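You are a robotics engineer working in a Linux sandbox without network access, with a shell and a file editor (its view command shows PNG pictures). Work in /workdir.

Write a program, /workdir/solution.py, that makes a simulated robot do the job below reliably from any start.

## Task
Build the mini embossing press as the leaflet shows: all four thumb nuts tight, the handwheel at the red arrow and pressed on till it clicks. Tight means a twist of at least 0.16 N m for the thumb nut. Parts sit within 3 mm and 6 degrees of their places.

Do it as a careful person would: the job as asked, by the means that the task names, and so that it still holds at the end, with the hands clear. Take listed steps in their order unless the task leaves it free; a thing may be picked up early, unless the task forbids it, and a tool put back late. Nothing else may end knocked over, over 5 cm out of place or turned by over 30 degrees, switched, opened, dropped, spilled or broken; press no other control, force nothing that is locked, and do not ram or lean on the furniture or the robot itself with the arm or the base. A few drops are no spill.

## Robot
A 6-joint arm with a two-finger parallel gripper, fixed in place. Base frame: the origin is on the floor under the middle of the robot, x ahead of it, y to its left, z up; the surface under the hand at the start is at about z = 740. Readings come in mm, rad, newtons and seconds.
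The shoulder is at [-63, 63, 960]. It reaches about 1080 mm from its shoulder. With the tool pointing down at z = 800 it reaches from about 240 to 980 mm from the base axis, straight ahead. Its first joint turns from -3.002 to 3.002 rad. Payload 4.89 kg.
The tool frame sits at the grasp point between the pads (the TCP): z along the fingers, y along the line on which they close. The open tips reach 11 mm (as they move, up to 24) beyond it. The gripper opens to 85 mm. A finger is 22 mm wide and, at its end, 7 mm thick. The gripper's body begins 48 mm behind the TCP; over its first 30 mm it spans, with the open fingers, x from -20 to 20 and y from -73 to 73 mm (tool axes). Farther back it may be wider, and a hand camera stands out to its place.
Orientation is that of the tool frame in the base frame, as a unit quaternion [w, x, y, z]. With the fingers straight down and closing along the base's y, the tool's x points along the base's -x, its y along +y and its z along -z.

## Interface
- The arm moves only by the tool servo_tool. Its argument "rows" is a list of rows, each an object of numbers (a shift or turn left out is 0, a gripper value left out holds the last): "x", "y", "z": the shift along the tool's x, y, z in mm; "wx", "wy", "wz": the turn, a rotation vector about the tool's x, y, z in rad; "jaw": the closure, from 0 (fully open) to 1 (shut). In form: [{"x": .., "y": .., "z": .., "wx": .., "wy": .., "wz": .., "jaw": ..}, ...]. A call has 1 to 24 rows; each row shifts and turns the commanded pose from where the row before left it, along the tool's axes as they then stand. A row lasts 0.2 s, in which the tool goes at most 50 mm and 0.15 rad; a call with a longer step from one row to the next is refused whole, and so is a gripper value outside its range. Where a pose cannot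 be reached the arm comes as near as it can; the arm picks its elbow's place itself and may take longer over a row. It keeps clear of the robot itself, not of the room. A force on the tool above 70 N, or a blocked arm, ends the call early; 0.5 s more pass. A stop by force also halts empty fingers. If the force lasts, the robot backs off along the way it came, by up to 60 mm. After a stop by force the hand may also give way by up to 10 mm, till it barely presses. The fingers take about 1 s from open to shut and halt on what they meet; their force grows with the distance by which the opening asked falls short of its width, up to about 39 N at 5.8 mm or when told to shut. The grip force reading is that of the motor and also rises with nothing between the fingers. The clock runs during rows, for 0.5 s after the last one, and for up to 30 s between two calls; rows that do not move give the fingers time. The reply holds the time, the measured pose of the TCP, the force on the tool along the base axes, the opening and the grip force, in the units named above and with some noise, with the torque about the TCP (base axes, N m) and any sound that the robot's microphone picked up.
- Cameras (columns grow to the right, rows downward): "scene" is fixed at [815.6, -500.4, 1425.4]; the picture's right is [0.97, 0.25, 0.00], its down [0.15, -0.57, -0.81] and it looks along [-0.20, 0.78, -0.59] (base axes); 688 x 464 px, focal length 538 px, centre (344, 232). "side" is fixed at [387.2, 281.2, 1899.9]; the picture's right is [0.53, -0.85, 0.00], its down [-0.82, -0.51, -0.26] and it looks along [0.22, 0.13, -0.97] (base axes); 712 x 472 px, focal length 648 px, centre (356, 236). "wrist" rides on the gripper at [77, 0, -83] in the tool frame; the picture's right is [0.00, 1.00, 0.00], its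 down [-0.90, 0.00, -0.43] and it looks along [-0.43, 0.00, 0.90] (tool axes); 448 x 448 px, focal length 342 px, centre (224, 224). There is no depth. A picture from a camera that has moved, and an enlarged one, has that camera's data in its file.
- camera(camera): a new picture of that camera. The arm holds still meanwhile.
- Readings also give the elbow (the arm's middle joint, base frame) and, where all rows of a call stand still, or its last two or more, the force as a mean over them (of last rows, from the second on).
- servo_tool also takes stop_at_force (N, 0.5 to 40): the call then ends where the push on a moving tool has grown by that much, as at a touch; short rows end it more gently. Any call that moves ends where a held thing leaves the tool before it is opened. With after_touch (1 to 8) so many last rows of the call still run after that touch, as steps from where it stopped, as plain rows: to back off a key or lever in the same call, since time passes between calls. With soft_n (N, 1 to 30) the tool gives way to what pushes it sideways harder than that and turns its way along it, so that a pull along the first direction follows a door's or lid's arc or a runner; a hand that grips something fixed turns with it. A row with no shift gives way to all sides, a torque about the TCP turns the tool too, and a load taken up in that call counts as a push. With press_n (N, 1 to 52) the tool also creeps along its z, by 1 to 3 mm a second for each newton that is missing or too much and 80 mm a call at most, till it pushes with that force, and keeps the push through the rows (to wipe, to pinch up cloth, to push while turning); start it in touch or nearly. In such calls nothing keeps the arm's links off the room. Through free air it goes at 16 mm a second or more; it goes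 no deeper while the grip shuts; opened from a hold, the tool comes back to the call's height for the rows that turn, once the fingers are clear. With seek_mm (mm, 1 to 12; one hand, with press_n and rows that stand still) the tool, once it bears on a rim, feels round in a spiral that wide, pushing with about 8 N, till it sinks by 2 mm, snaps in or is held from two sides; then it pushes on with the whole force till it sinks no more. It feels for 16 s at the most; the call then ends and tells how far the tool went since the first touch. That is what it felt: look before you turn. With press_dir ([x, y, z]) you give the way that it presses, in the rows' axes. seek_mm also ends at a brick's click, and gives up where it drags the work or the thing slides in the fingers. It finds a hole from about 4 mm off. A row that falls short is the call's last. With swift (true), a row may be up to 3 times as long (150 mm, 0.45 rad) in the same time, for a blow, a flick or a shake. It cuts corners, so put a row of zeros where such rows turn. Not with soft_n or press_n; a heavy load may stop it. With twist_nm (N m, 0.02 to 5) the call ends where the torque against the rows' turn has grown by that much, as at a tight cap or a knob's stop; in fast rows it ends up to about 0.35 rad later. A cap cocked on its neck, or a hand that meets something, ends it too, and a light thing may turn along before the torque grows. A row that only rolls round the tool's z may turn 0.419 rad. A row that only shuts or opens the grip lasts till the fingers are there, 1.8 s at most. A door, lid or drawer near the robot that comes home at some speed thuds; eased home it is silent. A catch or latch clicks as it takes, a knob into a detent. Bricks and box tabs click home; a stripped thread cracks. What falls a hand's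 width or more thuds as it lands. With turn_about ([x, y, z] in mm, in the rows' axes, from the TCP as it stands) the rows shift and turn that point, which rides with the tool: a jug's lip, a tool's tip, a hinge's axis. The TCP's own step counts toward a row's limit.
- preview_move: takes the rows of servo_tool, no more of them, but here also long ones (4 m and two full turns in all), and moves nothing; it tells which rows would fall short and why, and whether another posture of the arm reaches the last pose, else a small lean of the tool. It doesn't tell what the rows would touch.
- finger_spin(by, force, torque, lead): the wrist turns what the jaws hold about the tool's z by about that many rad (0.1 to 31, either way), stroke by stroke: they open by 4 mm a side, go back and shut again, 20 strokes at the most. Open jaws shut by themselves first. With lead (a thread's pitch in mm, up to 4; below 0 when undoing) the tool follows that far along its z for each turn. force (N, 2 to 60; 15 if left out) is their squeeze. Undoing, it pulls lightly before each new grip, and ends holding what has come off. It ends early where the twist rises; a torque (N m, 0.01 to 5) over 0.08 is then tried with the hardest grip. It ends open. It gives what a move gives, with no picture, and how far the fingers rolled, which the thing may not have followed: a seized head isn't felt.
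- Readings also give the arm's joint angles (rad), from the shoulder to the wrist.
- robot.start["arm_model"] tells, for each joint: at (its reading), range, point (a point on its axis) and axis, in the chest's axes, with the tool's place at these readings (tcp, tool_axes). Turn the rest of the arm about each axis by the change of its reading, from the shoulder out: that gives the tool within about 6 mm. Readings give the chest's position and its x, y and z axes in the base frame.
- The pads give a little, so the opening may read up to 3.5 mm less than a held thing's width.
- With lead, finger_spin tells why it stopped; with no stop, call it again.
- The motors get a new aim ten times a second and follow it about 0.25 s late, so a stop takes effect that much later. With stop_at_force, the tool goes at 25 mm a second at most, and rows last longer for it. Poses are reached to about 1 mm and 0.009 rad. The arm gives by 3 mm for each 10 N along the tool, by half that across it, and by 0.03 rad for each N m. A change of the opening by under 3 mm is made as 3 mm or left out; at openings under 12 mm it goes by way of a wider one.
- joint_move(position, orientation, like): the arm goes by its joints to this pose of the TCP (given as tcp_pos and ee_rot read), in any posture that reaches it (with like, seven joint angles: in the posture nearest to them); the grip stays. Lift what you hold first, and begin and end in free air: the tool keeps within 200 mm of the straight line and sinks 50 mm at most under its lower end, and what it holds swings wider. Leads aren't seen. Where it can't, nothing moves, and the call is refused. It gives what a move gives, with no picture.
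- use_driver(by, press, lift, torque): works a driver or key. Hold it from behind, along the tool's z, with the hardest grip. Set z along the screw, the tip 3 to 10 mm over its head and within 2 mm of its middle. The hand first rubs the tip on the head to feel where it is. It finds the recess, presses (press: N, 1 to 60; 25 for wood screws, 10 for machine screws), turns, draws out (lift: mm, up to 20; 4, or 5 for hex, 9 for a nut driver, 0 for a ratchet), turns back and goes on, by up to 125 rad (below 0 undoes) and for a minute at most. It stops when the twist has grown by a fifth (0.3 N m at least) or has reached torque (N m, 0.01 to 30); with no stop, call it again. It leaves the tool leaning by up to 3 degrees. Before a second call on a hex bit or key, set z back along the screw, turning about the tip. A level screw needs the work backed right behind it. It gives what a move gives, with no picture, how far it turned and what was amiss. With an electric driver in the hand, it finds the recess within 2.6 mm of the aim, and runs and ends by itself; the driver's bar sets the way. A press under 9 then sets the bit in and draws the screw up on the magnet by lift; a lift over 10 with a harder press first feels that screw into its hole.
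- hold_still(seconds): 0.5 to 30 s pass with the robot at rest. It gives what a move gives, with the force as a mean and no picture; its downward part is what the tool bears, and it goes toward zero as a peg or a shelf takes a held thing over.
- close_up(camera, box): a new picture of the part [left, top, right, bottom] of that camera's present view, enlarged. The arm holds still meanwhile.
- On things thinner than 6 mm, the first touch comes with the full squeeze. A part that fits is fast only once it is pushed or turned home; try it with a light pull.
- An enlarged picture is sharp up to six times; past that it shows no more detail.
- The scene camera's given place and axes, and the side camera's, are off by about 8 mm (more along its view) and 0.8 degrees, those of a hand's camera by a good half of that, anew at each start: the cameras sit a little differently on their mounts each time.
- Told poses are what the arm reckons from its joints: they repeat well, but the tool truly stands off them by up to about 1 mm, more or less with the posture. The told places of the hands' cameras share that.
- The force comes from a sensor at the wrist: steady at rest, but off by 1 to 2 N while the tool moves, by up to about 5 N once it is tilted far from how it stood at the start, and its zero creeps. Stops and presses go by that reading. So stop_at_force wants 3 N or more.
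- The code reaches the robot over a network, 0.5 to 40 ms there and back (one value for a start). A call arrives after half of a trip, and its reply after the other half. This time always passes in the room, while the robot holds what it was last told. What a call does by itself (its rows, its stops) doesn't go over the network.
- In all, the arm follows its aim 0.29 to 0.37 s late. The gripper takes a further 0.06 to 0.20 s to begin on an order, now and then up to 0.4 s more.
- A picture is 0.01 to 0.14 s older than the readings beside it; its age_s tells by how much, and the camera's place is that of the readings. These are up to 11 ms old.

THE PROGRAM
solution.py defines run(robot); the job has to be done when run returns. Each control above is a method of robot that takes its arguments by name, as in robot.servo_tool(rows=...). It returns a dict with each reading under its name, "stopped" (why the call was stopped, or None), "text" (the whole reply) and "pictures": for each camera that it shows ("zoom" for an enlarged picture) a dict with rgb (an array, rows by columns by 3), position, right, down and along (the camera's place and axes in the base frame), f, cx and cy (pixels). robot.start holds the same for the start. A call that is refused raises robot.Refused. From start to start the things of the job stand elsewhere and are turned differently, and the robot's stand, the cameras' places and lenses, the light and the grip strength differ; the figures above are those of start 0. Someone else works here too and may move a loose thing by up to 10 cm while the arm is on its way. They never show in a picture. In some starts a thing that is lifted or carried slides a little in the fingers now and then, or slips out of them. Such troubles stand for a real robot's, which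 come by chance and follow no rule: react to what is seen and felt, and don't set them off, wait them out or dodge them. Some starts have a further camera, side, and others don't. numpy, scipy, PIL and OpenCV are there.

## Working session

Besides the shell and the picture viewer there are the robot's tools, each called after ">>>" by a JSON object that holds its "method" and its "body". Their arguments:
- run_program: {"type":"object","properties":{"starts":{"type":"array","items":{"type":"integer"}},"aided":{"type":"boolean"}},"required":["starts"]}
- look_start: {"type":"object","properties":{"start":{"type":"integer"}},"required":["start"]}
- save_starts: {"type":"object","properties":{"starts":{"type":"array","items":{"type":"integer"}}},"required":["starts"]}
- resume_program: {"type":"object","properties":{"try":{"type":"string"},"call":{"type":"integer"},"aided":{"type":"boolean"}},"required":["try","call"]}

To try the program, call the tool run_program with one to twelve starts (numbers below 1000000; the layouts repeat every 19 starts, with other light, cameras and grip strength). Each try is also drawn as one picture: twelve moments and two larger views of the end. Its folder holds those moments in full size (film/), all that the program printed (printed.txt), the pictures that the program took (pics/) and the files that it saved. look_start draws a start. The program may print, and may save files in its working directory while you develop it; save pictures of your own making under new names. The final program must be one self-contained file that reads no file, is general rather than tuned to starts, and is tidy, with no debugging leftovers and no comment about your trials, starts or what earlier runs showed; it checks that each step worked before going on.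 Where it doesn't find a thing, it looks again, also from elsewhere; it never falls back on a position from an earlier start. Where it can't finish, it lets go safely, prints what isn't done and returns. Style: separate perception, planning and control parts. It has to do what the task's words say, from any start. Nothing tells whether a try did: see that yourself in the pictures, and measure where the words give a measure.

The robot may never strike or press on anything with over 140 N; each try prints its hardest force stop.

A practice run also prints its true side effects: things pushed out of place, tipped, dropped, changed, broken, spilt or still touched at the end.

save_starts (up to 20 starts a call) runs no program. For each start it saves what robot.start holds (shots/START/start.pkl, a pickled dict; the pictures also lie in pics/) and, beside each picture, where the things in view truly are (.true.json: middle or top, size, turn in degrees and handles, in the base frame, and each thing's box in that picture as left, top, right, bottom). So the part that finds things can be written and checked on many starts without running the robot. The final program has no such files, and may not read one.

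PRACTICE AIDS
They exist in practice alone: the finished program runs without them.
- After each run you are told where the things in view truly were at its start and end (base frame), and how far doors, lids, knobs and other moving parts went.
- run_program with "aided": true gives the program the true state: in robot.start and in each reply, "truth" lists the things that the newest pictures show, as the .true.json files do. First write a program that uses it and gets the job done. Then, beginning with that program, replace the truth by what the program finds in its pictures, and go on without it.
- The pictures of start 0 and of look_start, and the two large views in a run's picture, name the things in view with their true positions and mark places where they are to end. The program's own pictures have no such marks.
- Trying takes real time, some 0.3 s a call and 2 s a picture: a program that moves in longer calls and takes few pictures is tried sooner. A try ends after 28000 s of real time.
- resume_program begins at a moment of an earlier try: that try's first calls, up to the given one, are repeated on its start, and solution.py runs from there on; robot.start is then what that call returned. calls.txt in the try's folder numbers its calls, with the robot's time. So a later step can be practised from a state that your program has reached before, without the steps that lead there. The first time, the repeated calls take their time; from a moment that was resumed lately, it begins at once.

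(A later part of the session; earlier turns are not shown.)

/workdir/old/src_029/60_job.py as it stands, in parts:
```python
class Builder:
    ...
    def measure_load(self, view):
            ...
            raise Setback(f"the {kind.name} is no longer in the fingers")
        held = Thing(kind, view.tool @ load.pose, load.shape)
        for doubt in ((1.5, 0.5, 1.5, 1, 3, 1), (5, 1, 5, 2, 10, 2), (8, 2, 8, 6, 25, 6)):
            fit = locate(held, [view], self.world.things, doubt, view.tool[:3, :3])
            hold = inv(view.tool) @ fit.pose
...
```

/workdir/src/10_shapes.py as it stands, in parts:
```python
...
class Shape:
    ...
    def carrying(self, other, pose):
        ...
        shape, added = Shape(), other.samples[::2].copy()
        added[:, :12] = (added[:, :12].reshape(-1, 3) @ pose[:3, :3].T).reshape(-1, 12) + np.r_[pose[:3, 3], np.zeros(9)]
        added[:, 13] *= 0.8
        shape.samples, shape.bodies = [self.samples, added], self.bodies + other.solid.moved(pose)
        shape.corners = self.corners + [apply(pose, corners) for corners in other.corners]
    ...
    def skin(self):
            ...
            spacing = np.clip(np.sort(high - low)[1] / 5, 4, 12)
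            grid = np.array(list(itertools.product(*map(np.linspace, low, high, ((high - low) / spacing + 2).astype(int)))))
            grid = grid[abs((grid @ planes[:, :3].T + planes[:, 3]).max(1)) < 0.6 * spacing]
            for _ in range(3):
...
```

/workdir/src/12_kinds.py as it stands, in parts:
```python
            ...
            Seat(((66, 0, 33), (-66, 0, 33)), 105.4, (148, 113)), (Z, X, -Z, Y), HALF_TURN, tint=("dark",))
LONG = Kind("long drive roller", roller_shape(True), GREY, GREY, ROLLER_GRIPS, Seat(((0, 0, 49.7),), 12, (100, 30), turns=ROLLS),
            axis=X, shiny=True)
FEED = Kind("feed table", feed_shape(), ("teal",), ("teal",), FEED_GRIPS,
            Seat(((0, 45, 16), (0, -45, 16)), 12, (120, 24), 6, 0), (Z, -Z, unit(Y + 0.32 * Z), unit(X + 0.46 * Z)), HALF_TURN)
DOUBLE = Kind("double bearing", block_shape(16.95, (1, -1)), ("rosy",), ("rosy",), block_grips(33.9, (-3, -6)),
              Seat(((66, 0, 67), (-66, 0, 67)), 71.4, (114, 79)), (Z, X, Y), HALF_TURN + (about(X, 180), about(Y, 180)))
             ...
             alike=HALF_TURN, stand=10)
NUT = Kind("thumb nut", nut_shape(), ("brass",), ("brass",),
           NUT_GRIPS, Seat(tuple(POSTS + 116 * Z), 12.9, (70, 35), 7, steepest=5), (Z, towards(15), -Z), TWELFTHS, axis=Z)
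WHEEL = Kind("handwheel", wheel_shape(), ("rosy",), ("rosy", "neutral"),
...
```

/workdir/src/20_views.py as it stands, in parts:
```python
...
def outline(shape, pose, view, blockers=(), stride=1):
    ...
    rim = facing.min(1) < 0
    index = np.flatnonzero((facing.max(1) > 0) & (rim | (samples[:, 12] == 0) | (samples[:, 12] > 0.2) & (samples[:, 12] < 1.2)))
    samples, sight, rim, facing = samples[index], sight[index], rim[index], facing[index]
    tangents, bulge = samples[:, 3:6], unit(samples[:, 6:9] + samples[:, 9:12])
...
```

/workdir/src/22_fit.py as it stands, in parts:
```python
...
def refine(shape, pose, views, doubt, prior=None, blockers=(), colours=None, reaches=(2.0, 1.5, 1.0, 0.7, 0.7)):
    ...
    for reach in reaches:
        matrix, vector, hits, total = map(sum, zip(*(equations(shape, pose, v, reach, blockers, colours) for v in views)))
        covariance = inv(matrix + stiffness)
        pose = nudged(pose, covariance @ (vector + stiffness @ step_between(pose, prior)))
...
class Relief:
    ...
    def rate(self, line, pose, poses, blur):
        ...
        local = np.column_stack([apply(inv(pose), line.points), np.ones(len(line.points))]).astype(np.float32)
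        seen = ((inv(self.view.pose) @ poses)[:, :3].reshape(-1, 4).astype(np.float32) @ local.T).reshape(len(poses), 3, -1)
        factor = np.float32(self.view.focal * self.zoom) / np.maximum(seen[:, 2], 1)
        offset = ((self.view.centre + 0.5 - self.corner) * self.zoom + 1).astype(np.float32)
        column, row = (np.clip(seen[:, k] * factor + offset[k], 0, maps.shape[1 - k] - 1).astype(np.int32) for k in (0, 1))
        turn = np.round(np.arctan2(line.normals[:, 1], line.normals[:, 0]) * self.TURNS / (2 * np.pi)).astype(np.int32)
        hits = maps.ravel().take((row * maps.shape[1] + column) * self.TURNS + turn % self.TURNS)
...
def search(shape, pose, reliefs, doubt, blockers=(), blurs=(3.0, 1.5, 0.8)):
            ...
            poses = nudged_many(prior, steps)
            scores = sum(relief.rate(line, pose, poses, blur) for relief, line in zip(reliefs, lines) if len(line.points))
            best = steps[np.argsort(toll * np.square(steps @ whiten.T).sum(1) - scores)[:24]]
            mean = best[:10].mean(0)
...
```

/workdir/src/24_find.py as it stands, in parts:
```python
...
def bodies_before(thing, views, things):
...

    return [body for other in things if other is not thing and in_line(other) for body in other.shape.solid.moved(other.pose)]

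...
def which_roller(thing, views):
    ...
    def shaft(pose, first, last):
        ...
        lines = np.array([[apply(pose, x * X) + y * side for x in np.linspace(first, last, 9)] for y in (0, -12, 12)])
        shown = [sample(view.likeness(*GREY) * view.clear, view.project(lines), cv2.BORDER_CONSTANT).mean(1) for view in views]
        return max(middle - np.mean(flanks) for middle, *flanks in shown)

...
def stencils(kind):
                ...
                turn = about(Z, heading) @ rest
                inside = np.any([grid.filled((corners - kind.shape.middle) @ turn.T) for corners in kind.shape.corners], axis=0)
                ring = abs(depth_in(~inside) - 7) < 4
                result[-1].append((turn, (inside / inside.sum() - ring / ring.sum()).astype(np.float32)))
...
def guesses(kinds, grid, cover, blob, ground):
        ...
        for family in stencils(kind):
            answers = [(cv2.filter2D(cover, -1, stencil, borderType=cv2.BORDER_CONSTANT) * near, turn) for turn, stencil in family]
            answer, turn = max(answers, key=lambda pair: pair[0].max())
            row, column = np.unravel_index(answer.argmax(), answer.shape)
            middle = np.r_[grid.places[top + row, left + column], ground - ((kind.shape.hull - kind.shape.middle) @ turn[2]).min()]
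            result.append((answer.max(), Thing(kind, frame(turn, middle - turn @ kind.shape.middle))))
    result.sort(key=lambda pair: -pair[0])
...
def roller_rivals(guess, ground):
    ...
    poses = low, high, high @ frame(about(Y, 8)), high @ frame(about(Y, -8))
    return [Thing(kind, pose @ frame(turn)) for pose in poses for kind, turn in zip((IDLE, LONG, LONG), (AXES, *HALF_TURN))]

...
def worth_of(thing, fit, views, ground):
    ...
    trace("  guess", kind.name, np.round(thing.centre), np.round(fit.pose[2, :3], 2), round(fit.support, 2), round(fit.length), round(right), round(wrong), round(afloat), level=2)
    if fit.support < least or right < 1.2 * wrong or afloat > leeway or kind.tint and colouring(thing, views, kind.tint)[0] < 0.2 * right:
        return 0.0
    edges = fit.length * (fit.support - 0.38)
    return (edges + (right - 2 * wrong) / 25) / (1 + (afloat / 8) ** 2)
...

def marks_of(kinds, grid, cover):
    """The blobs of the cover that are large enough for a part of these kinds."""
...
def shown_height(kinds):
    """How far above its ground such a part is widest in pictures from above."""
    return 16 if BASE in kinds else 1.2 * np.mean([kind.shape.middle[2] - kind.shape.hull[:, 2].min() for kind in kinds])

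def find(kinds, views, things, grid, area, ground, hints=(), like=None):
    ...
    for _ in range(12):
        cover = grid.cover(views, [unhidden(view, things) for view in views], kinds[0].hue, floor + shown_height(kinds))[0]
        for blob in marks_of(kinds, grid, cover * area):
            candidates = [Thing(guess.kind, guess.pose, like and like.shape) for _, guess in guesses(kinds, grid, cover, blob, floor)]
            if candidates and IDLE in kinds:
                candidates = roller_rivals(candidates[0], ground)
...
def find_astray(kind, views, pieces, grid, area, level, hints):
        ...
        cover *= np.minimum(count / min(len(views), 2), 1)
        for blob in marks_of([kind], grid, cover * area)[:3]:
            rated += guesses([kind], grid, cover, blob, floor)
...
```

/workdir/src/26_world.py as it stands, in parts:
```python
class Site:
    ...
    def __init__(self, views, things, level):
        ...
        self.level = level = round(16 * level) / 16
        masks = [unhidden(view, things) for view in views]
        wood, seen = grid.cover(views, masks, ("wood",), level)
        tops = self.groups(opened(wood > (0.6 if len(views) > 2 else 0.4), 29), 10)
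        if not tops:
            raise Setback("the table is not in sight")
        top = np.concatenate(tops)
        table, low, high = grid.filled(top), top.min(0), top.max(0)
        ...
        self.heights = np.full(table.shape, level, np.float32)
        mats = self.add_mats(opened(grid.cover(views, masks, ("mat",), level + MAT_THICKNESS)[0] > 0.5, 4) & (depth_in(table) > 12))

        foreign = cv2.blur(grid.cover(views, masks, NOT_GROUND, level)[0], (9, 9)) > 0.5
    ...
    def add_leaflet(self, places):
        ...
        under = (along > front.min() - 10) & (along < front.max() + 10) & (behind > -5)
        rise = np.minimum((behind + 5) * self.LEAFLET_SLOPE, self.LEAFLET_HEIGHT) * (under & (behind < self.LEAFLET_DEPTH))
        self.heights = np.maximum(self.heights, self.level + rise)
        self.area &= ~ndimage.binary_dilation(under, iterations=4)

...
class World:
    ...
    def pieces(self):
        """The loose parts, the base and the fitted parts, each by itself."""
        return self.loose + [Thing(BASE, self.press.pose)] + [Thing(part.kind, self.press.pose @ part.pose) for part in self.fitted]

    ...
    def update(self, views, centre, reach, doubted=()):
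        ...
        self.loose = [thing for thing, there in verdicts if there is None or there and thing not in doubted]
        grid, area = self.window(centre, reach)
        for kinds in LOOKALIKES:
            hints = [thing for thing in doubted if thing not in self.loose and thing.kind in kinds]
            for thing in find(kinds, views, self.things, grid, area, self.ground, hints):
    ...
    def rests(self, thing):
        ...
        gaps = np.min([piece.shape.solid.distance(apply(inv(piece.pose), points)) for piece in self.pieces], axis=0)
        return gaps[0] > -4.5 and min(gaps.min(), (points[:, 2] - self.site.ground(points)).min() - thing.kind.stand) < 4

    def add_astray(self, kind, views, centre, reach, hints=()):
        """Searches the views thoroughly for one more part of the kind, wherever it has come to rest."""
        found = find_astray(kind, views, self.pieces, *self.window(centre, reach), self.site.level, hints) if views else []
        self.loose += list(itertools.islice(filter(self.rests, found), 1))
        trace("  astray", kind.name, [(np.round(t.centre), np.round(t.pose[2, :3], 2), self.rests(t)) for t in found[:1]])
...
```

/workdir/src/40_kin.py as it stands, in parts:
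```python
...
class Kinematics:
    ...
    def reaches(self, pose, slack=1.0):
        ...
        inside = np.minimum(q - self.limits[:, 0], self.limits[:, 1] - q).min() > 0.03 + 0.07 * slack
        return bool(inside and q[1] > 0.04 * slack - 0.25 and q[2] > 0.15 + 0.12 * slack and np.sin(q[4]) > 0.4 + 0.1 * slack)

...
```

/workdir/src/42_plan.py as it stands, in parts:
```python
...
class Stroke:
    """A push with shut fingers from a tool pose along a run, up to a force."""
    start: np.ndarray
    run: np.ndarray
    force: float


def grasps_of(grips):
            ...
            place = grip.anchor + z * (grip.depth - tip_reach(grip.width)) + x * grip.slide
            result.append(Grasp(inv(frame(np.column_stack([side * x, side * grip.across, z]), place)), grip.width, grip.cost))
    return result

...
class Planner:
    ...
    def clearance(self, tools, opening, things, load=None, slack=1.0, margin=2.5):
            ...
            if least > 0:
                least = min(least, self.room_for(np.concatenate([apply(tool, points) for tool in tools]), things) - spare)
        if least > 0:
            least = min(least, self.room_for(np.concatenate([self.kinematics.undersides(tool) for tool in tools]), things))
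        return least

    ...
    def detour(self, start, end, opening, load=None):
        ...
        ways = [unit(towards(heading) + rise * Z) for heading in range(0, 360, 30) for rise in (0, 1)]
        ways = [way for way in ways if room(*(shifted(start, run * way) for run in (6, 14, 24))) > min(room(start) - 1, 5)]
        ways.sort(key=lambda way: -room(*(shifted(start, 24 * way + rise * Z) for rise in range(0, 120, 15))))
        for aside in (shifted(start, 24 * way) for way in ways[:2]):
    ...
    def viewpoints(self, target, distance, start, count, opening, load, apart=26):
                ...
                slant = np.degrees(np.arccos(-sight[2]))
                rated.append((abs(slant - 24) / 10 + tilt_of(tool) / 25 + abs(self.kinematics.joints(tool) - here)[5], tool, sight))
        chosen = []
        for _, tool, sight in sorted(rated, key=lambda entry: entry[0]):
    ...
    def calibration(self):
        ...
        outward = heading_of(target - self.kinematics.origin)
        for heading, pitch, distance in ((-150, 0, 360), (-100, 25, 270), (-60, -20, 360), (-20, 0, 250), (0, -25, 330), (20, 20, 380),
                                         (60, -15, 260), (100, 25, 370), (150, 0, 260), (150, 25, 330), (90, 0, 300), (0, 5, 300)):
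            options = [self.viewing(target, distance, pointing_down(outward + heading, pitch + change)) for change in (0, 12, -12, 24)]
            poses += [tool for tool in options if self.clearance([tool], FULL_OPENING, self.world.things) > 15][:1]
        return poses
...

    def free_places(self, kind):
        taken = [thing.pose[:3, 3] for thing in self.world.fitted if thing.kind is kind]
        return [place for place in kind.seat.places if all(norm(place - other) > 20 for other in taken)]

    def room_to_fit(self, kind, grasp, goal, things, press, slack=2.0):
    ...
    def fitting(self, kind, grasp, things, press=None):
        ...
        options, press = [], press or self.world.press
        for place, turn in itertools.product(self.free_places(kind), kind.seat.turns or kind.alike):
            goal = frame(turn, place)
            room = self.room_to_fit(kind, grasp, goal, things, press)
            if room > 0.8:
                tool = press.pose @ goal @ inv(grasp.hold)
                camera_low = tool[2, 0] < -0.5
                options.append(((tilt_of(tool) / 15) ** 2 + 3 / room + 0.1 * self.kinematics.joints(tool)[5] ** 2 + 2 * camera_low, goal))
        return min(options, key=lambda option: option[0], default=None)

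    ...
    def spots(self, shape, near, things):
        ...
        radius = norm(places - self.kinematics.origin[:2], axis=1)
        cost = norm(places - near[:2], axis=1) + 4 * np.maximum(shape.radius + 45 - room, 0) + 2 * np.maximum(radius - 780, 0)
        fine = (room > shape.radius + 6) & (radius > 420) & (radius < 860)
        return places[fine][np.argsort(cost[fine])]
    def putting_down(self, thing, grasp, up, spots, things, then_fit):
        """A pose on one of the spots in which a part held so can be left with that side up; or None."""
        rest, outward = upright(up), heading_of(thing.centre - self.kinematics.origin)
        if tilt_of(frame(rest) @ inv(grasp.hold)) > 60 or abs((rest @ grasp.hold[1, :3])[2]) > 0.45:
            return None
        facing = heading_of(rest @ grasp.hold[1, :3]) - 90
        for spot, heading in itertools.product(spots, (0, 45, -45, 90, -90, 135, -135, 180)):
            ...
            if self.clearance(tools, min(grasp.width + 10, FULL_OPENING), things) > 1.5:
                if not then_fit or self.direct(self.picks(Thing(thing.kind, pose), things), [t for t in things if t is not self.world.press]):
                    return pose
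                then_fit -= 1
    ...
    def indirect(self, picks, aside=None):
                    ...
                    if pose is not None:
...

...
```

```bash
cd /workdir && cat ed.py && cat > e3.py <<'EOF'
from ed import *
sub('10',"""        added[:, :12] = (added[:, :12].reshape(-1, 3) @ pose[:3, :3].T).reshape(-1, 12) + np.r_[pose[:3, 3], np.zeros(9)]
""","""        added[:, :12] = (added[:, :12].reshape(-1, 3) @ pose[:3, :3].T).reshape(-1, 12)
        added[:, :3] += pose[:3, 3]
""")
sub('10',"""            grid = np.array(list(itertools.product(*map(np.linspace, low, high, ((high - low) / spacing + 2).astype(int)))))
""","""            counts = ((high - low) / spacing + 2).astype(int)
            grid = np.array(list(itertools.product(*map(np.linspace, low, high, counts))))
""")
sub('12',"""ROLLER_GRIPS, Seat(((0, 0, 49.7),), 12, (100, 30), turns=ROLLS),
            axis=X, shiny=True)""","""ROLLER_GRIPS,
            Seat(((0, 0, 49.7),), 12, (100, 30), turns=ROLLS), axis=X, shiny=True)""")
sub('12',"""(120, 24), 6, 0), (Z, -Z, unit(Y""","""(120, 24), 6, 0),
            (Z, -Z, unit(Y""")
sub('12',"""("brass",), ("brass",),
           NUT_GRIPS, Seat(""","""("brass",), ("brass",), NUT_GRIPS,
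           Seat(""")
sub('20',"""    index = np.flatnonzero((facing.max(1) > 0) & (rim | (samples[:, 12] == 0) | (samples[:, 12] > 0.2) & (samples[:, 12] < 1.2)))
""","""    crisp = (samples[:, 12] == 0) | (samples[:, 12] > 0.2) & (samples[:, 12] < 1.2)
    index = np.flatnonzero((facing.max(1) > 0) & (rim | crisp))
""")
sub('22',"""        matrix, vector, hits, total = map(sum, zip(*(equations(shape, pose, v, reach, blockers, colours) for v in views)))
""","""        terms = (equations(shape, pose, view, reach, blockers, colours) for view in views)
        matrix, vector, hits, total = map(sum, zip(*terms))
""")
sub('22',"""        seen = ((inv(self.view.pose) @ poses)[:, :3].reshape(-1, 4).astype(np.float32) @ local.T).reshape(len(poses), 3, -1)
""","""        to_camera = (inv(self.view.pose) @ poses)[:, :3].reshape(-1, 4).astype(np.float32)
        seen = (to_camera @ local.T).reshape(len(poses), 3, -1)
""")
sub('22',"""maps.shape[1 - k] - 1).astype(np.int32) for k in (0, 1))""","""maps.shape[1 - k] - 1).astype(np.int32)
                       for k in (0, 1))""")
sub('22',"""            scores = sum(relief.rate(line, pose, poses, blur) for relief, line in zip(reliefs, lines) if len(line.points))""",
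"""            scores = sum(relief.rate(line, pose, poses, blur)
                         for relief, line in zip(reliefs, lines) if len(line.points))""")
sub('24',"""    return [body for other in things if other is not thing and in_line(other) for body in other.shape.solid.moved(other.pose)]""",
"""    others = (other for other in things if other is not thing and in_line(other))
    return [body for other in others for body in other.shape.solid.moved(other.pose)]""")
sub('24',"""cv2.BORDER_CONSTANT).mean(1) for view in views]""","""cv2.BORDER_CONSTANT).mean(1)
                 for view in views]""")
sub('24',"""                inside = np.any([grid.filled((corners - kind.shape.middle) @ turn.T) for corners in kind.shape.corners], axis=0)
""","""                bodies = ((corners - kind.shape.middle) @ turn.T for corners in kind.shape.corners)
                inside = np.any([grid.filled(corners) for corners in bodies], axis=0)
""")
sub('24',"""* near, turn) for turn, stencil in family]""","""* near, turn)
                       for turn, stencil in family]""")
sub('24',"""            middle = np.r_[grid.places[top + row, left + column], ground - ((kind.shape.hull - kind.shape.middle) @ turn[2]).min()]
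""","""            height = ground - ((kind.shape.hull - kind.shape.middle) @ turn[2]).min()
            middle = np.r_[grid.places[top + row, left + column], height]
""")
sub('24',"""    return [Thing(kind, pose @ frame(turn)) for pose in poses for kind, turn in zip((IDLE, LONG, LONG), (AXES, *HALF_TURN))]""",
"""    rollers = (IDLE, AXES), (LONG, HALF_TURN[0]), (LONG, HALF_TURN[1])
    return [Thing(kind, pose @ frame(turn)) for pose in poses for kind, turn in rollers]""")
sub('24',"""    if fit.support < least or right < 1.2 * wrong or afloat > leeway or kind.tint and colouring(thing, views, kind.tint)[0] < 0.2 * right:
        return 0.0
""","""    if fit.support < least or right < 1.2 * wrong or afloat > leeway:
        return 0.0
    if kind.tint and colouring(thing, views, kind.tint)[0] < 0.2 * right:
        return 0.0
""")
sub('24',"""    return 16 if BASE in kinds else 1.2 * np.mean([kind.shape.middle[2] - kind.shape.hull[:, 2].min() for kind in kinds])""",
"""    middles = [kind.shape.middle[2] - kind.shape.hull[:, 2].min() for kind in kinds]
    return 16 if BASE in kinds else 1.2 * np.mean(middles)""")
sub('24',"""        cover = grid.cover(views, [unhidden(view, things) for view in views], kinds[0].hue, floor + shown_height(kinds))[0]
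        for blob in marks_of(kinds, grid, cover * area):
            candidates = [Thing(guess.kind, guess.pose, like and like.shape) for _, guess in guesses(kinds, grid, cover, blob, floor)]
""","""        masks = [unhidden(view, things) for view in views]
        cover = grid.cover(views, masks, kinds[0].hue, floor + shown_height(kinds))[0]
        for blob in marks_of(kinds, cover * area):
            candidates = [Thing(guess.kind, guess.pose, like and like.shape)
                          for _, guess in guesses(kinds, grid, cover, blob, floor)]
""")
sub('24',"def marks_of(kinds, grid, cover)","def marks_of(kinds, cover)")
sub('24',"marks_of([kind], grid, cover * area)","marks_of([kind], cover * area)")
sub('26',"""        mats = self.add_mats(opened(grid.cover(views, masks, ("mat",), level + MAT_THICKNESS)[0] > 0.5, 4) & (depth_in(table) > 12))
""","""        brown = grid.cover(views, masks, ("mat",), level + MAT_THICKNESS)[0] > 0.5
        mats = self.add_mats(opened(brown, 4) & (depth_in(table) > 12))
""")
sub('26',"""        rise = np.minimum((behind + 5) * self.LEAFLET_SLOPE, self.LEAFLET_HEIGHT) * (under & (behind < self.LEAFLET_DEPTH))
        self.heights = np.maximum(self.heights, self.level + rise)
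""","""        rise = np.minimum((behind + 5) * self.LEAFLET_SLOPE, self.LEAFLET_HEIGHT)
        self.heights = np.maximum(self.heights, self.level + rise * (under & (behind < self.LEAFLET_DEPTH)))
""")
sub('26',"""        return self.loose + [Thing(BASE, self.press.pose)] + [Thing(part.kind, self.press.pose @ part.pose) for part in self.fitted]""",
"""        base = self.press.pose
        return self.loose + [Thing(BASE, base)] + [Thing(part.kind, base @ part.pose) for part in self.fitted]""")
sub('26',"""        return gaps[0] > -4.5 and min(gaps.min(), (points[:, 2] - self.site.ground(points)).min() - thing.kind.stand) < 4""",
"""        afloat = (points[:, 2] - self.site.ground(points)).min() - thing.kind.stand
        return gaps[0] > -4.5 and min(gaps.min(), afloat) < 4""")
sub('26',"""        found = find_astray(kind, views, self.pieces, *self.window(centre, reach), self.site.level, hints) if views else []
""","""        grid, area = self.window(centre, reach)
        found = find_astray(kind, views, self.pieces, grid, area, self.site.level, hints) if views else []
""")
sub('40',"""        return bool(inside and q[1] > 0.04 * slack - 0.25 and q[2] > 0.15 + 0.12 * slack and np.sin(q[4]) > 0.4 + 0.1 * slack)""",
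"""        unfolded = q[1] > 0.04 * slack - 0.25 and np.sin(q[4]) > 0.4 + 0.1 * slack
        return bool(inside and unfolded and q[2] > 0.15 + 0.12 * slack)""")
sub('42',"""            result.append(Grasp(inv(frame(np.column_stack([side * x, side * grip.across, z]), place)), grip.width, grip.cost))
""","""            tool = frame(np.column_stack([side * x, side * grip.across, z]), place)
            result.append(Grasp(inv(tool), grip.width, grip.cost))
""")
sub('42',"""                least = min(least, self.room_for(np.concatenate([apply(tool, points) for tool in tools]), things) - spare)
""","""                swept = np.concatenate([apply(tool, points) for tool in tools])
                least = min(least, self.room_for(swept, things) - spare)
""")
sub('42',"""            least = min(least, self.room_for(np.concatenate([self.kinematics.undersides(tool) for tool in tools]), things))
""","""            swept = np.concatenate([self.kinematics.undersides(tool) for tool in tools])
            least = min(least, self.room_for(swept, things))
""")
sub('42',"""        ways = [way for way in ways if room(*(shifted(start, run * way) for run in (6, 14, 24))) > min(room(start) - 1, 5)]
""","""        needed = min(room(start) - 1, 5)
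        ways = [way for way in ways if room(*(shifted(start, run * way) for run in (6, 14, 24))) > needed]
""")
sub('42',"""                rated.append((abs(slant - 24) / 10 + tilt_of(tool) / 25 + abs(self.kinematics.joints(tool) - here)[5], tool, sight))
""","""                wrist_roll = abs(self.kinematics.joints(tool) - here)[5]
                rated.append((abs(slant - 24) / 10 + tilt_of(tool) / 25 + wrist_roll, tool, sight))
""")
between('42',"""        for heading, pitch, distance in ((-150""","""            poses += [tool for tool in options""",
"""        stations = ((-150, 0, 360), (-100, 25, 270), (-60, -20, 360), (-20, 0, 250), (0, -25, 330), (20, 20, 380),
                    (60, -15, 260), (100, 25, 370), (150, 0, 260), (150, 25, 330), (90, 0, 300), (0, 5, 300))
        for heading, pitch, distance in stations:
            options = [self.viewing(target, distance, pointing_down(outward + heading, pitch + change))
                       for change in (0, 12, -12, 24)]
""")
sub('42',"""                camera_low = tool[2, 0] < -0.5
                options.append(((tilt_of(tool) / 15) ** 2 + 3 / room + 0.1 * self.kinematics.joints(tool)[5] ** 2 + 2 * camera_low, goal))
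""","""                wrist_roll, camera_low = self.kinematics.joints(tool)[5], tool[2, 0] < -0.5
                options.append(((tilt_of(tool) / 15) ** 2 + 3 / room + 0.1 * wrist_roll ** 2 + 2 * camera_low, goal))
""")
sub('42',"""        cost = norm(places - near[:2], axis=1) + 4 * np.maximum(shape.radius + 45 - room, 0) + 2 * np.maximum(radius - 780, 0)
""","""        cramped, far = np.maximum(shape.radius + 45 - room, 0), np.maximum(radius - 780, 0)
        cost = norm(places - near[:2], axis=1) + 4 * cramped + 2 * far
""")
sub('42',"""                if not then_fit or self.direct(self.picks(Thing(thing.kind, pose), things), [t for t in things if t is not self.world.press]):
""","""                loose = [other for other in things if other is not self.world.press]
                if not then_fit or self.direct(self.picks(Thing(thing.kind, pose), things), loose):
""")
sub('42',"""                for index in np.argsort(leans)[:8]:
                    pose = self.putting_down(thing, picks[index].grasp, up, spots[:10], things, 3 * (askew < 1 and aside is None))
""","""                then_fit = 3 if askew < 1 and aside is None else 0
                for index in np.argsort(leans)[:8]:
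                    pose = self.putting_down(thing, picks[index].grasp, up, spots[:10], things, then_fit)
""")
sub('42','''        """A pose on one of the spots in which a part held so can be left with that side up; or None."""
''','''        """A pose on one of the spots in which a part held so can be left with that side up; or None.

        With then_fit, up to so many such poses are tried for one from which the part can go straight to its place.
        """
''')
sub('42',"""        crowd = [other for other in neighbours if norm(other.centre - thing.centre) < thing.shape.radius + other.shape.radius + 30]
        return next(filter(None, (self.indirect(self.picks(other), thing.centre) for other in crowd if not picks)), None)
""","""        crowd = [other for other in neighbours
                 if not picks and norm(other.centre - thing.centre) < thing.shape.radius + other.shape.radius + 30]
        return next(filter(None, (self.indirect(self.picks(other), thing.centre) for other in crowd)), None)
""")
sub('42',"""                strokes = (self.stroke(np.r_[(thing.centre - (back + gap) * way)[:2], height], (gap - 9 + distance) * way, thing, things, 7)
                           for height in (lowest + 4, thing.centre[2]) for gap in (15, 40))
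                stroke, moved = next(filter(None, strokes), None), Thing(thing.kind, shifted(thing.pose, distance * way))
""","""                paths = ((np.r_[(thing.centre - (back + gap) * way)[:2], height], (gap - 9 + distance) * way)
                         for height in (lowest + 4, thing.centre[2]) for gap in (15, 40))
                stroke = next(filter(None, (self.stroke(tip, run, thing, things) for tip, run in paths)), None)
                moved = Thing(thing.kind, shifted(thing.pose, distance * way))
""")
sub('42',"def stroke(self, tip, run, pushed, things, force):","def stroke(self, tip, run, pushed, things):")
sub('42',"return Stroke(start, run, force)","return Stroke(start, run)")
sub('42','''along a run, up to a force."""
    start: np.ndarray
    run: np.ndarray
    force: float
''','''along a run."""
    start: np.ndarray
    run: np.ndarray
''')
sub('60',"stop_at_force=stroke.force","stop_at_force=7")
sub('50',"""        self.clicked |= any(line.startswith("heard") and ("snap" in line or "click" in line) for line in reply["text"].splitlines())
""","""        sounds = [line for line in reply["text"].splitlines() if line.startswith("heard")]
        self.clicked |= any("snap" in sound or "click" in sound for sound in sounds)
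""")
sub('60',"""            views = self.views_of(centre, 300 + 40 * (self.searches % 3), 3, apart=35) if world.missing() and centre is not None else []
            for kind in world.missing():
                world.add_astray(kind, views, centre, 170, self.falling_line(kind))
""","""            if world.missing() and centre is not None:
                views = self.views_of(centre, 300 + 40 * (self.searches % 3), 3, apart=35)
                for kind in world.missing():
                    world.add_astray(kind, views, centre, 170, self.falling_line(kind))
""")
sub('60',"""        thing.pose = fit.pose if thing.kind.axis is None or thing.kind.axis is Z else spun_towards(fit.pose, X, thing.pose)""",
"""        thing.pose = spun_towards(fit.pose, X, thing.pose) if thing.kind.axis is X else fit.pose""")
sub('60',"""        free = arm.line(shifted(arm.aim, 8 * way), 2.5, settle=0, stop_at_force=14) and arm.line(shifted(arm.aim, 32 * way), 10)
""","""        free = arm.line(shifted(arm.aim, 8 * way), 2.5, settle=0, stop_at_force=14)
        free = free and arm.line(shifted(arm.aim, 32 * way), 10)
""")
sub('60',"""        fit = relocate(Thing(kind, view.tool @ load.pose, load.shape), [view], self.world.things, doubts, view.tool[:3, :3])
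""","""        held = Thing(kind, view.tool @ load.pose, load.shape)
        fit = relocate(held, [view], self.world.things, doubts, view.tool[:3, :3])
""")
sub('60',"""            centred = frame(pointing_down(heading_of(-arm.aim[:, 0])), seated + (tips + tip_reach(self.grasp.width)) * Z)
""","""            place = seated + (tips + tip_reach(self.grasp.width)) * Z
            centred = frame(pointing_down(heading_of(-arm.aim[:, 0])), place)
""")
sub('60',"""        goals = [frame(turn, place) for place in self.planner.free_places(kind) for turn in kind.seat.turns or kind.alike]
        for goal in goals if kind not in (NUT, WHEEL) else ():
""","""        for goal in self.planner.goals(kind) if kind not in (NUT, WHEEL) else ():
""")
sub('42','''    def free_places(self, kind):
        taken = [thing.pose[:3, 3] for thing in self.world.fitted if thing.kind is kind]
        return [place for place in kind.seat.places if all(norm(place - other) > 20 for other in taken)]
''','''    def goals(self, kind):
        """The poses, in the base's axes, in which a part of the kind may still be fitted."""
        taken = [thing.pose[:3, 3] for thing in self.world.fitted if thing.kind is kind]
        free = [place for place in kind.seat.places if all(norm(place - other) > 20 for other in taken)]
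        return [frame(turn, place) for place in free for turn in kind.seat.turns or kind.alike]
''')
sub('42',"""        for place, turn in itertools.product(self.free_places(kind), kind.seat.turns or kind.alike):
            goal = frame(turn, place)
""","""        for goal in self.goals(kind):
""")
sub('60',"""    candidates = sorted((thing for thing in world.loose if thing.kind is kind), key=lambda thing: norm(thing.centre - world.press.centre))
""","""    candidates = sorted((thing for thing in world.loose if thing.kind is kind),
                        key=lambda thing: norm(thing.centre - world.press.centre))
""")
sub('60',"""            except Setback as setback:
                trace("  viewpoint skipped:", setback)
""","""            except Setback:
                trace("  viewpoint skipped:", __import__("sys").exc_info()[1])
""")
EOF
python e3.py && python build.py final && python lint.py && grep -n "free_places" src/* t59.py dev.py; cat dev.py
```

```text
def sub(f,a,b,n=1):
    f='/workdir/src/'+[g for g in __import__('os').listdir('/workdir/src') if g.startswith(f)][0]
    s=open(f).read();assert s.count(a)>=1,(f,a);assert n==0 or s.count(a)==n,(f,a,s.count(a));open(f,'w').write(s.replace(a,b))
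def between(f,a,b,new):
    f='/workdir/src/'+[g for g in __import__('os').listdir('/workdir/src') if g.startswith(f)][0]
    s=open(f).read();assert s.count(a)==1,(a,s.count(a));i=s.index(a);j=s.index(b,i+1) if b else len(s);open(f,'w').write(s[:i]+new+s[j:])
2501 lines
lines 2501 >120: 0 >130: 0 max 120
[]
import glob,pickle,time,sys,os
os.environ.setdefault('OMP_NUM_THREADS','1');os.environ.setdefault('OPENBLAS_NUM_THREADS','1')
for _f in sorted(glob.glob('/workdir/src/[0-9]*.py')): exec(compile(open(_f).read(),_f,'exec'))
from mont import mont
np.set_printoptions(precision=2,suppress=True,linewidth=170)
def load(run):
    d=pickle.load(open(glob.glob(f'/workdir/runs/{run}*/log.pkl')[0],'rb'))
    return d['log'] if isinstance(d,dict) else d
def draw(view,lines,up=2,res=None,text=None):
    im=cv2.resize(np.clip(view.rgb,0,255).astype(np.uint8)[...,::-1],None,fx=up,fy=up,interpolation=cv2.INTER_CUBIC)
    for k,l in enumerate(lines):
        for i,p in enumerate(l.pixels):
            col=(0,255,0) if l.rim[i] else (255,200,0)
            if res is not None and not (abs(res[k][0][i])<1 and res[k][1][i]>0.3): col=(0,0,255)
            cv2.circle(im,tuple(int(v) for v in np.round(((p+.5)*up-.5)*16)),12,col,-1,cv2.LINE_AA,4)
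    if text: cv2.putText(im,text,(4,14),0,0.5,(0,255,255),1)
    return im
def site_image(site,things=(),box=(50,-350,1400,1050)):
    h=site.heights-site.level
    im=np.dstack([np.clip(60+h*.7,0,255),np.where(h>4,110,170)*site.even+40,np.where(site.area,160,40)]).astype(np.uint8)
    im[site.indoors<5]=(0,0,0)
    for t in things:
        for c in t.shape.corners:
            cv2.polylines(im,[cv2.convexHull(np.round(site.grid.cells(apply(t.pose,c))).astype(np.int32))],True,(255,255,255),1)
    a,b=site.grid.cells(box[:2]).astype(int),site.grid.cells(box[2:]).astype(int)
    return np.ascontiguousarray(im[a[1]:b[1],a[0]:b[0]][::-1])
class End(BaseException): pass
class Replay:
    """Feeds back the replies of a recorded try."""
    Refused=RuntimeError
    def __init__(self,run,upto=None):
        d=pickle.load(open(glob.glob(f'/workdir/runs/{run}/log.pkl')[0],'rb'));self.start,self.log=d['start'],d['log'];self.i=0;self.upto=upto or len(self.log)
    def reply(self,i):
        r=dict(self.log[i][2]);r['pictures']={k:dict(p,rgb=cv2.imdecode(p['rgb'],1)) for k,p in r['pictures'].items()};return r
    def __getattr__(self,name):
        def call(**kw):
            while self.i<self.upto and self.log[self.i][0]!=name and name in('camera','close_up'): 
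                if self.log[self.i][0] in('camera','close_up'): raise End('diverged at %d'%self.i)
                self.owner.arm.reading=self.log[self.i][2];self.i+=1
            if self.i>=self.upto: raise End('end')
            if self.log[self.i][0]!=name:
                return next(r for n,_,r in self.log[:self.i][::-1] if 'tcp_pos' in r)
            self.i+=1;return self.reply(self.i-1)
        return call
    def views(self,cal,idx=None):
        mount=inv(Arm(self).pose)@camera_pose(self.start['pictures']['wrist']);w=self.start['width'];out={}
        for i,(n,k,r) in enumerate(self.log):
            w=r.get('width',w)
            if r['pictures'] and n in('camera','close_up') and (idx is None or i in idx):
                p=list(self.reply(i)['pictures'].values())[0];out[i]=View(p,cal,camera_pose(p)@inv(mount),w)
        return out
def replay(run,upto=None,level=1):
    global TRACE
    TRACE=level;r=Replay(run,upto);b=Builder(r);r.owner=b
    try: build(b)
    except (End,Setback) as e: print('replay over:',e,r.i)
    return b,r
def bgr(v): return np.clip(v.rgb,0,255).astype(np.uint8)[...,::-1].copy()
def over(v,thing,up=2,blockers=(),text=None,crop=None):
    l=outline(thing.shape,thing.pose,v,blockers);sc=np.median(norm(l.gains,axis=1)) if len(l.points) else 1
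    res=find_edges(l,max(1.5,.7*sc),v.likeness(*thing.kind.colours)) if len(l.points) else None
    if res is not None: res=(res[0]/(1.5*np.hypot(.45,.2*sc)),res[1])
    im=draw(v,[l],up,[res] if res is not None else None)
    if crop:
        c=(v.project(thing.centre)*up).astype(int);h=int(crop*v.scale(thing.centre)*up);c=np.clip(c,0,im.shape[0]);im=np.pad(im,((h,h),(h,h),(0,0)))[c[1]:c[1]+2*h,c[0]:c[0]+2*h].copy()
    if text: cv2.putText(im,text,(4,20),0,0.7,(0,255,255),2)
    return im
_t=open('/workdir/tail_dev.py').read()
_KINDS={k.name:k for k in ORDER+(BASE,)}
exec(_t[_t.index('def _snap('):_t.index('def advance(')])
def at(run,call,level=1):
    """builder restored at the snapshot at or before that call, replaying from there"""
    global TRACE
    TRACE=level;r=Replay(run);S=pickle.load(open(f'/workdir/runs/{run}/log.pkl','rb'))['snaps'];k=max(k for k in S if k<=call)
    b=Builder(r);r.owner=b;_restore(b,S[k]);r.i=k;return b,r
```

```bash
cd /workdir && cat > t60.py <<'EOF'
exec(open('dev.py').read())
import io,contextlib
b,r=at('031_start120',264)
out=io.StringIO()
with contextlib.redirect_stdout(out):
    try:
        while b.world.due(): fit_all(b,b.world.due())
    except (End,Setback) as e: print('over',e)
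print(r.i,len(r.log)); print(out.getvalue()[-700:])
EOF
time python t60.py; tail -8 runs/031_start120/trace.txt | cut -c1-150; python build.py final; cp solution.py old/solution_032.py
```

```text
793 801
-0.02 -0.01] 0.78
   stop: stopped in row 24: the force on the tool changed by as much as was asked; the commanded pose now lies on the row's line, as far along as the tool got [643.6 295.  796.6] [-3.  -1.3  0.8] 24.1
  hold [ 0.02 -0.01 -0.03 -0.02  0.01  0.01] 0.83
  slide short 13.4 force [-3.  -1.3  0.8] off [ -6.9 -11.5  -0.5  -0.1  -0.1   0.1]
heard: snap
   stop: stopped in row 2: it sank and bears again, or is held from two sides; the commanded pose is now the measured one [651.7 307.4 797.5] [-5.2 -4.6 -0.2] 24.1
  slide short -1.5 force [-5.3 -4.  -0.3] off [0.9 1.2 0.  0.1 0.  0. ]
  sits [-0.2  0.3  0.1  0.   0.  -0.3] 0.85 base [ 0.1  0.8 -0.1  0.7]
== handwheel done at 2010.9

[788] heard: snap
[788]    stop: stopped in row 2: it sank and bears again, or is held from two sides; the commanded pose is now the measured one [651.7 307.4 797.5] [-
[789]   slide short -1.5 force [-5.3 -4.  -0.3] off [0.9 1.2 0.  0.1 0.  0. ]
[793]   sits [-0.2  0.3  0.1  0.   0.  -0.3] 0.85 base [ 0.1  0.8 -0.1  0.7]
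[793] == handwheel done at 2010.9
[800]   table feed 2 [-0.3 -0.   0.7 -0.3  0.1 -0.4] 1.0 0.78
[800]   table feed 1 [ 1.1 -1.5  0.2 -1.8 -1.8  0.2] 1.8 0.79
The press is built.
2501 lines
real	1m41.744s
user	1m38.051s
sys	0m2.528s
```

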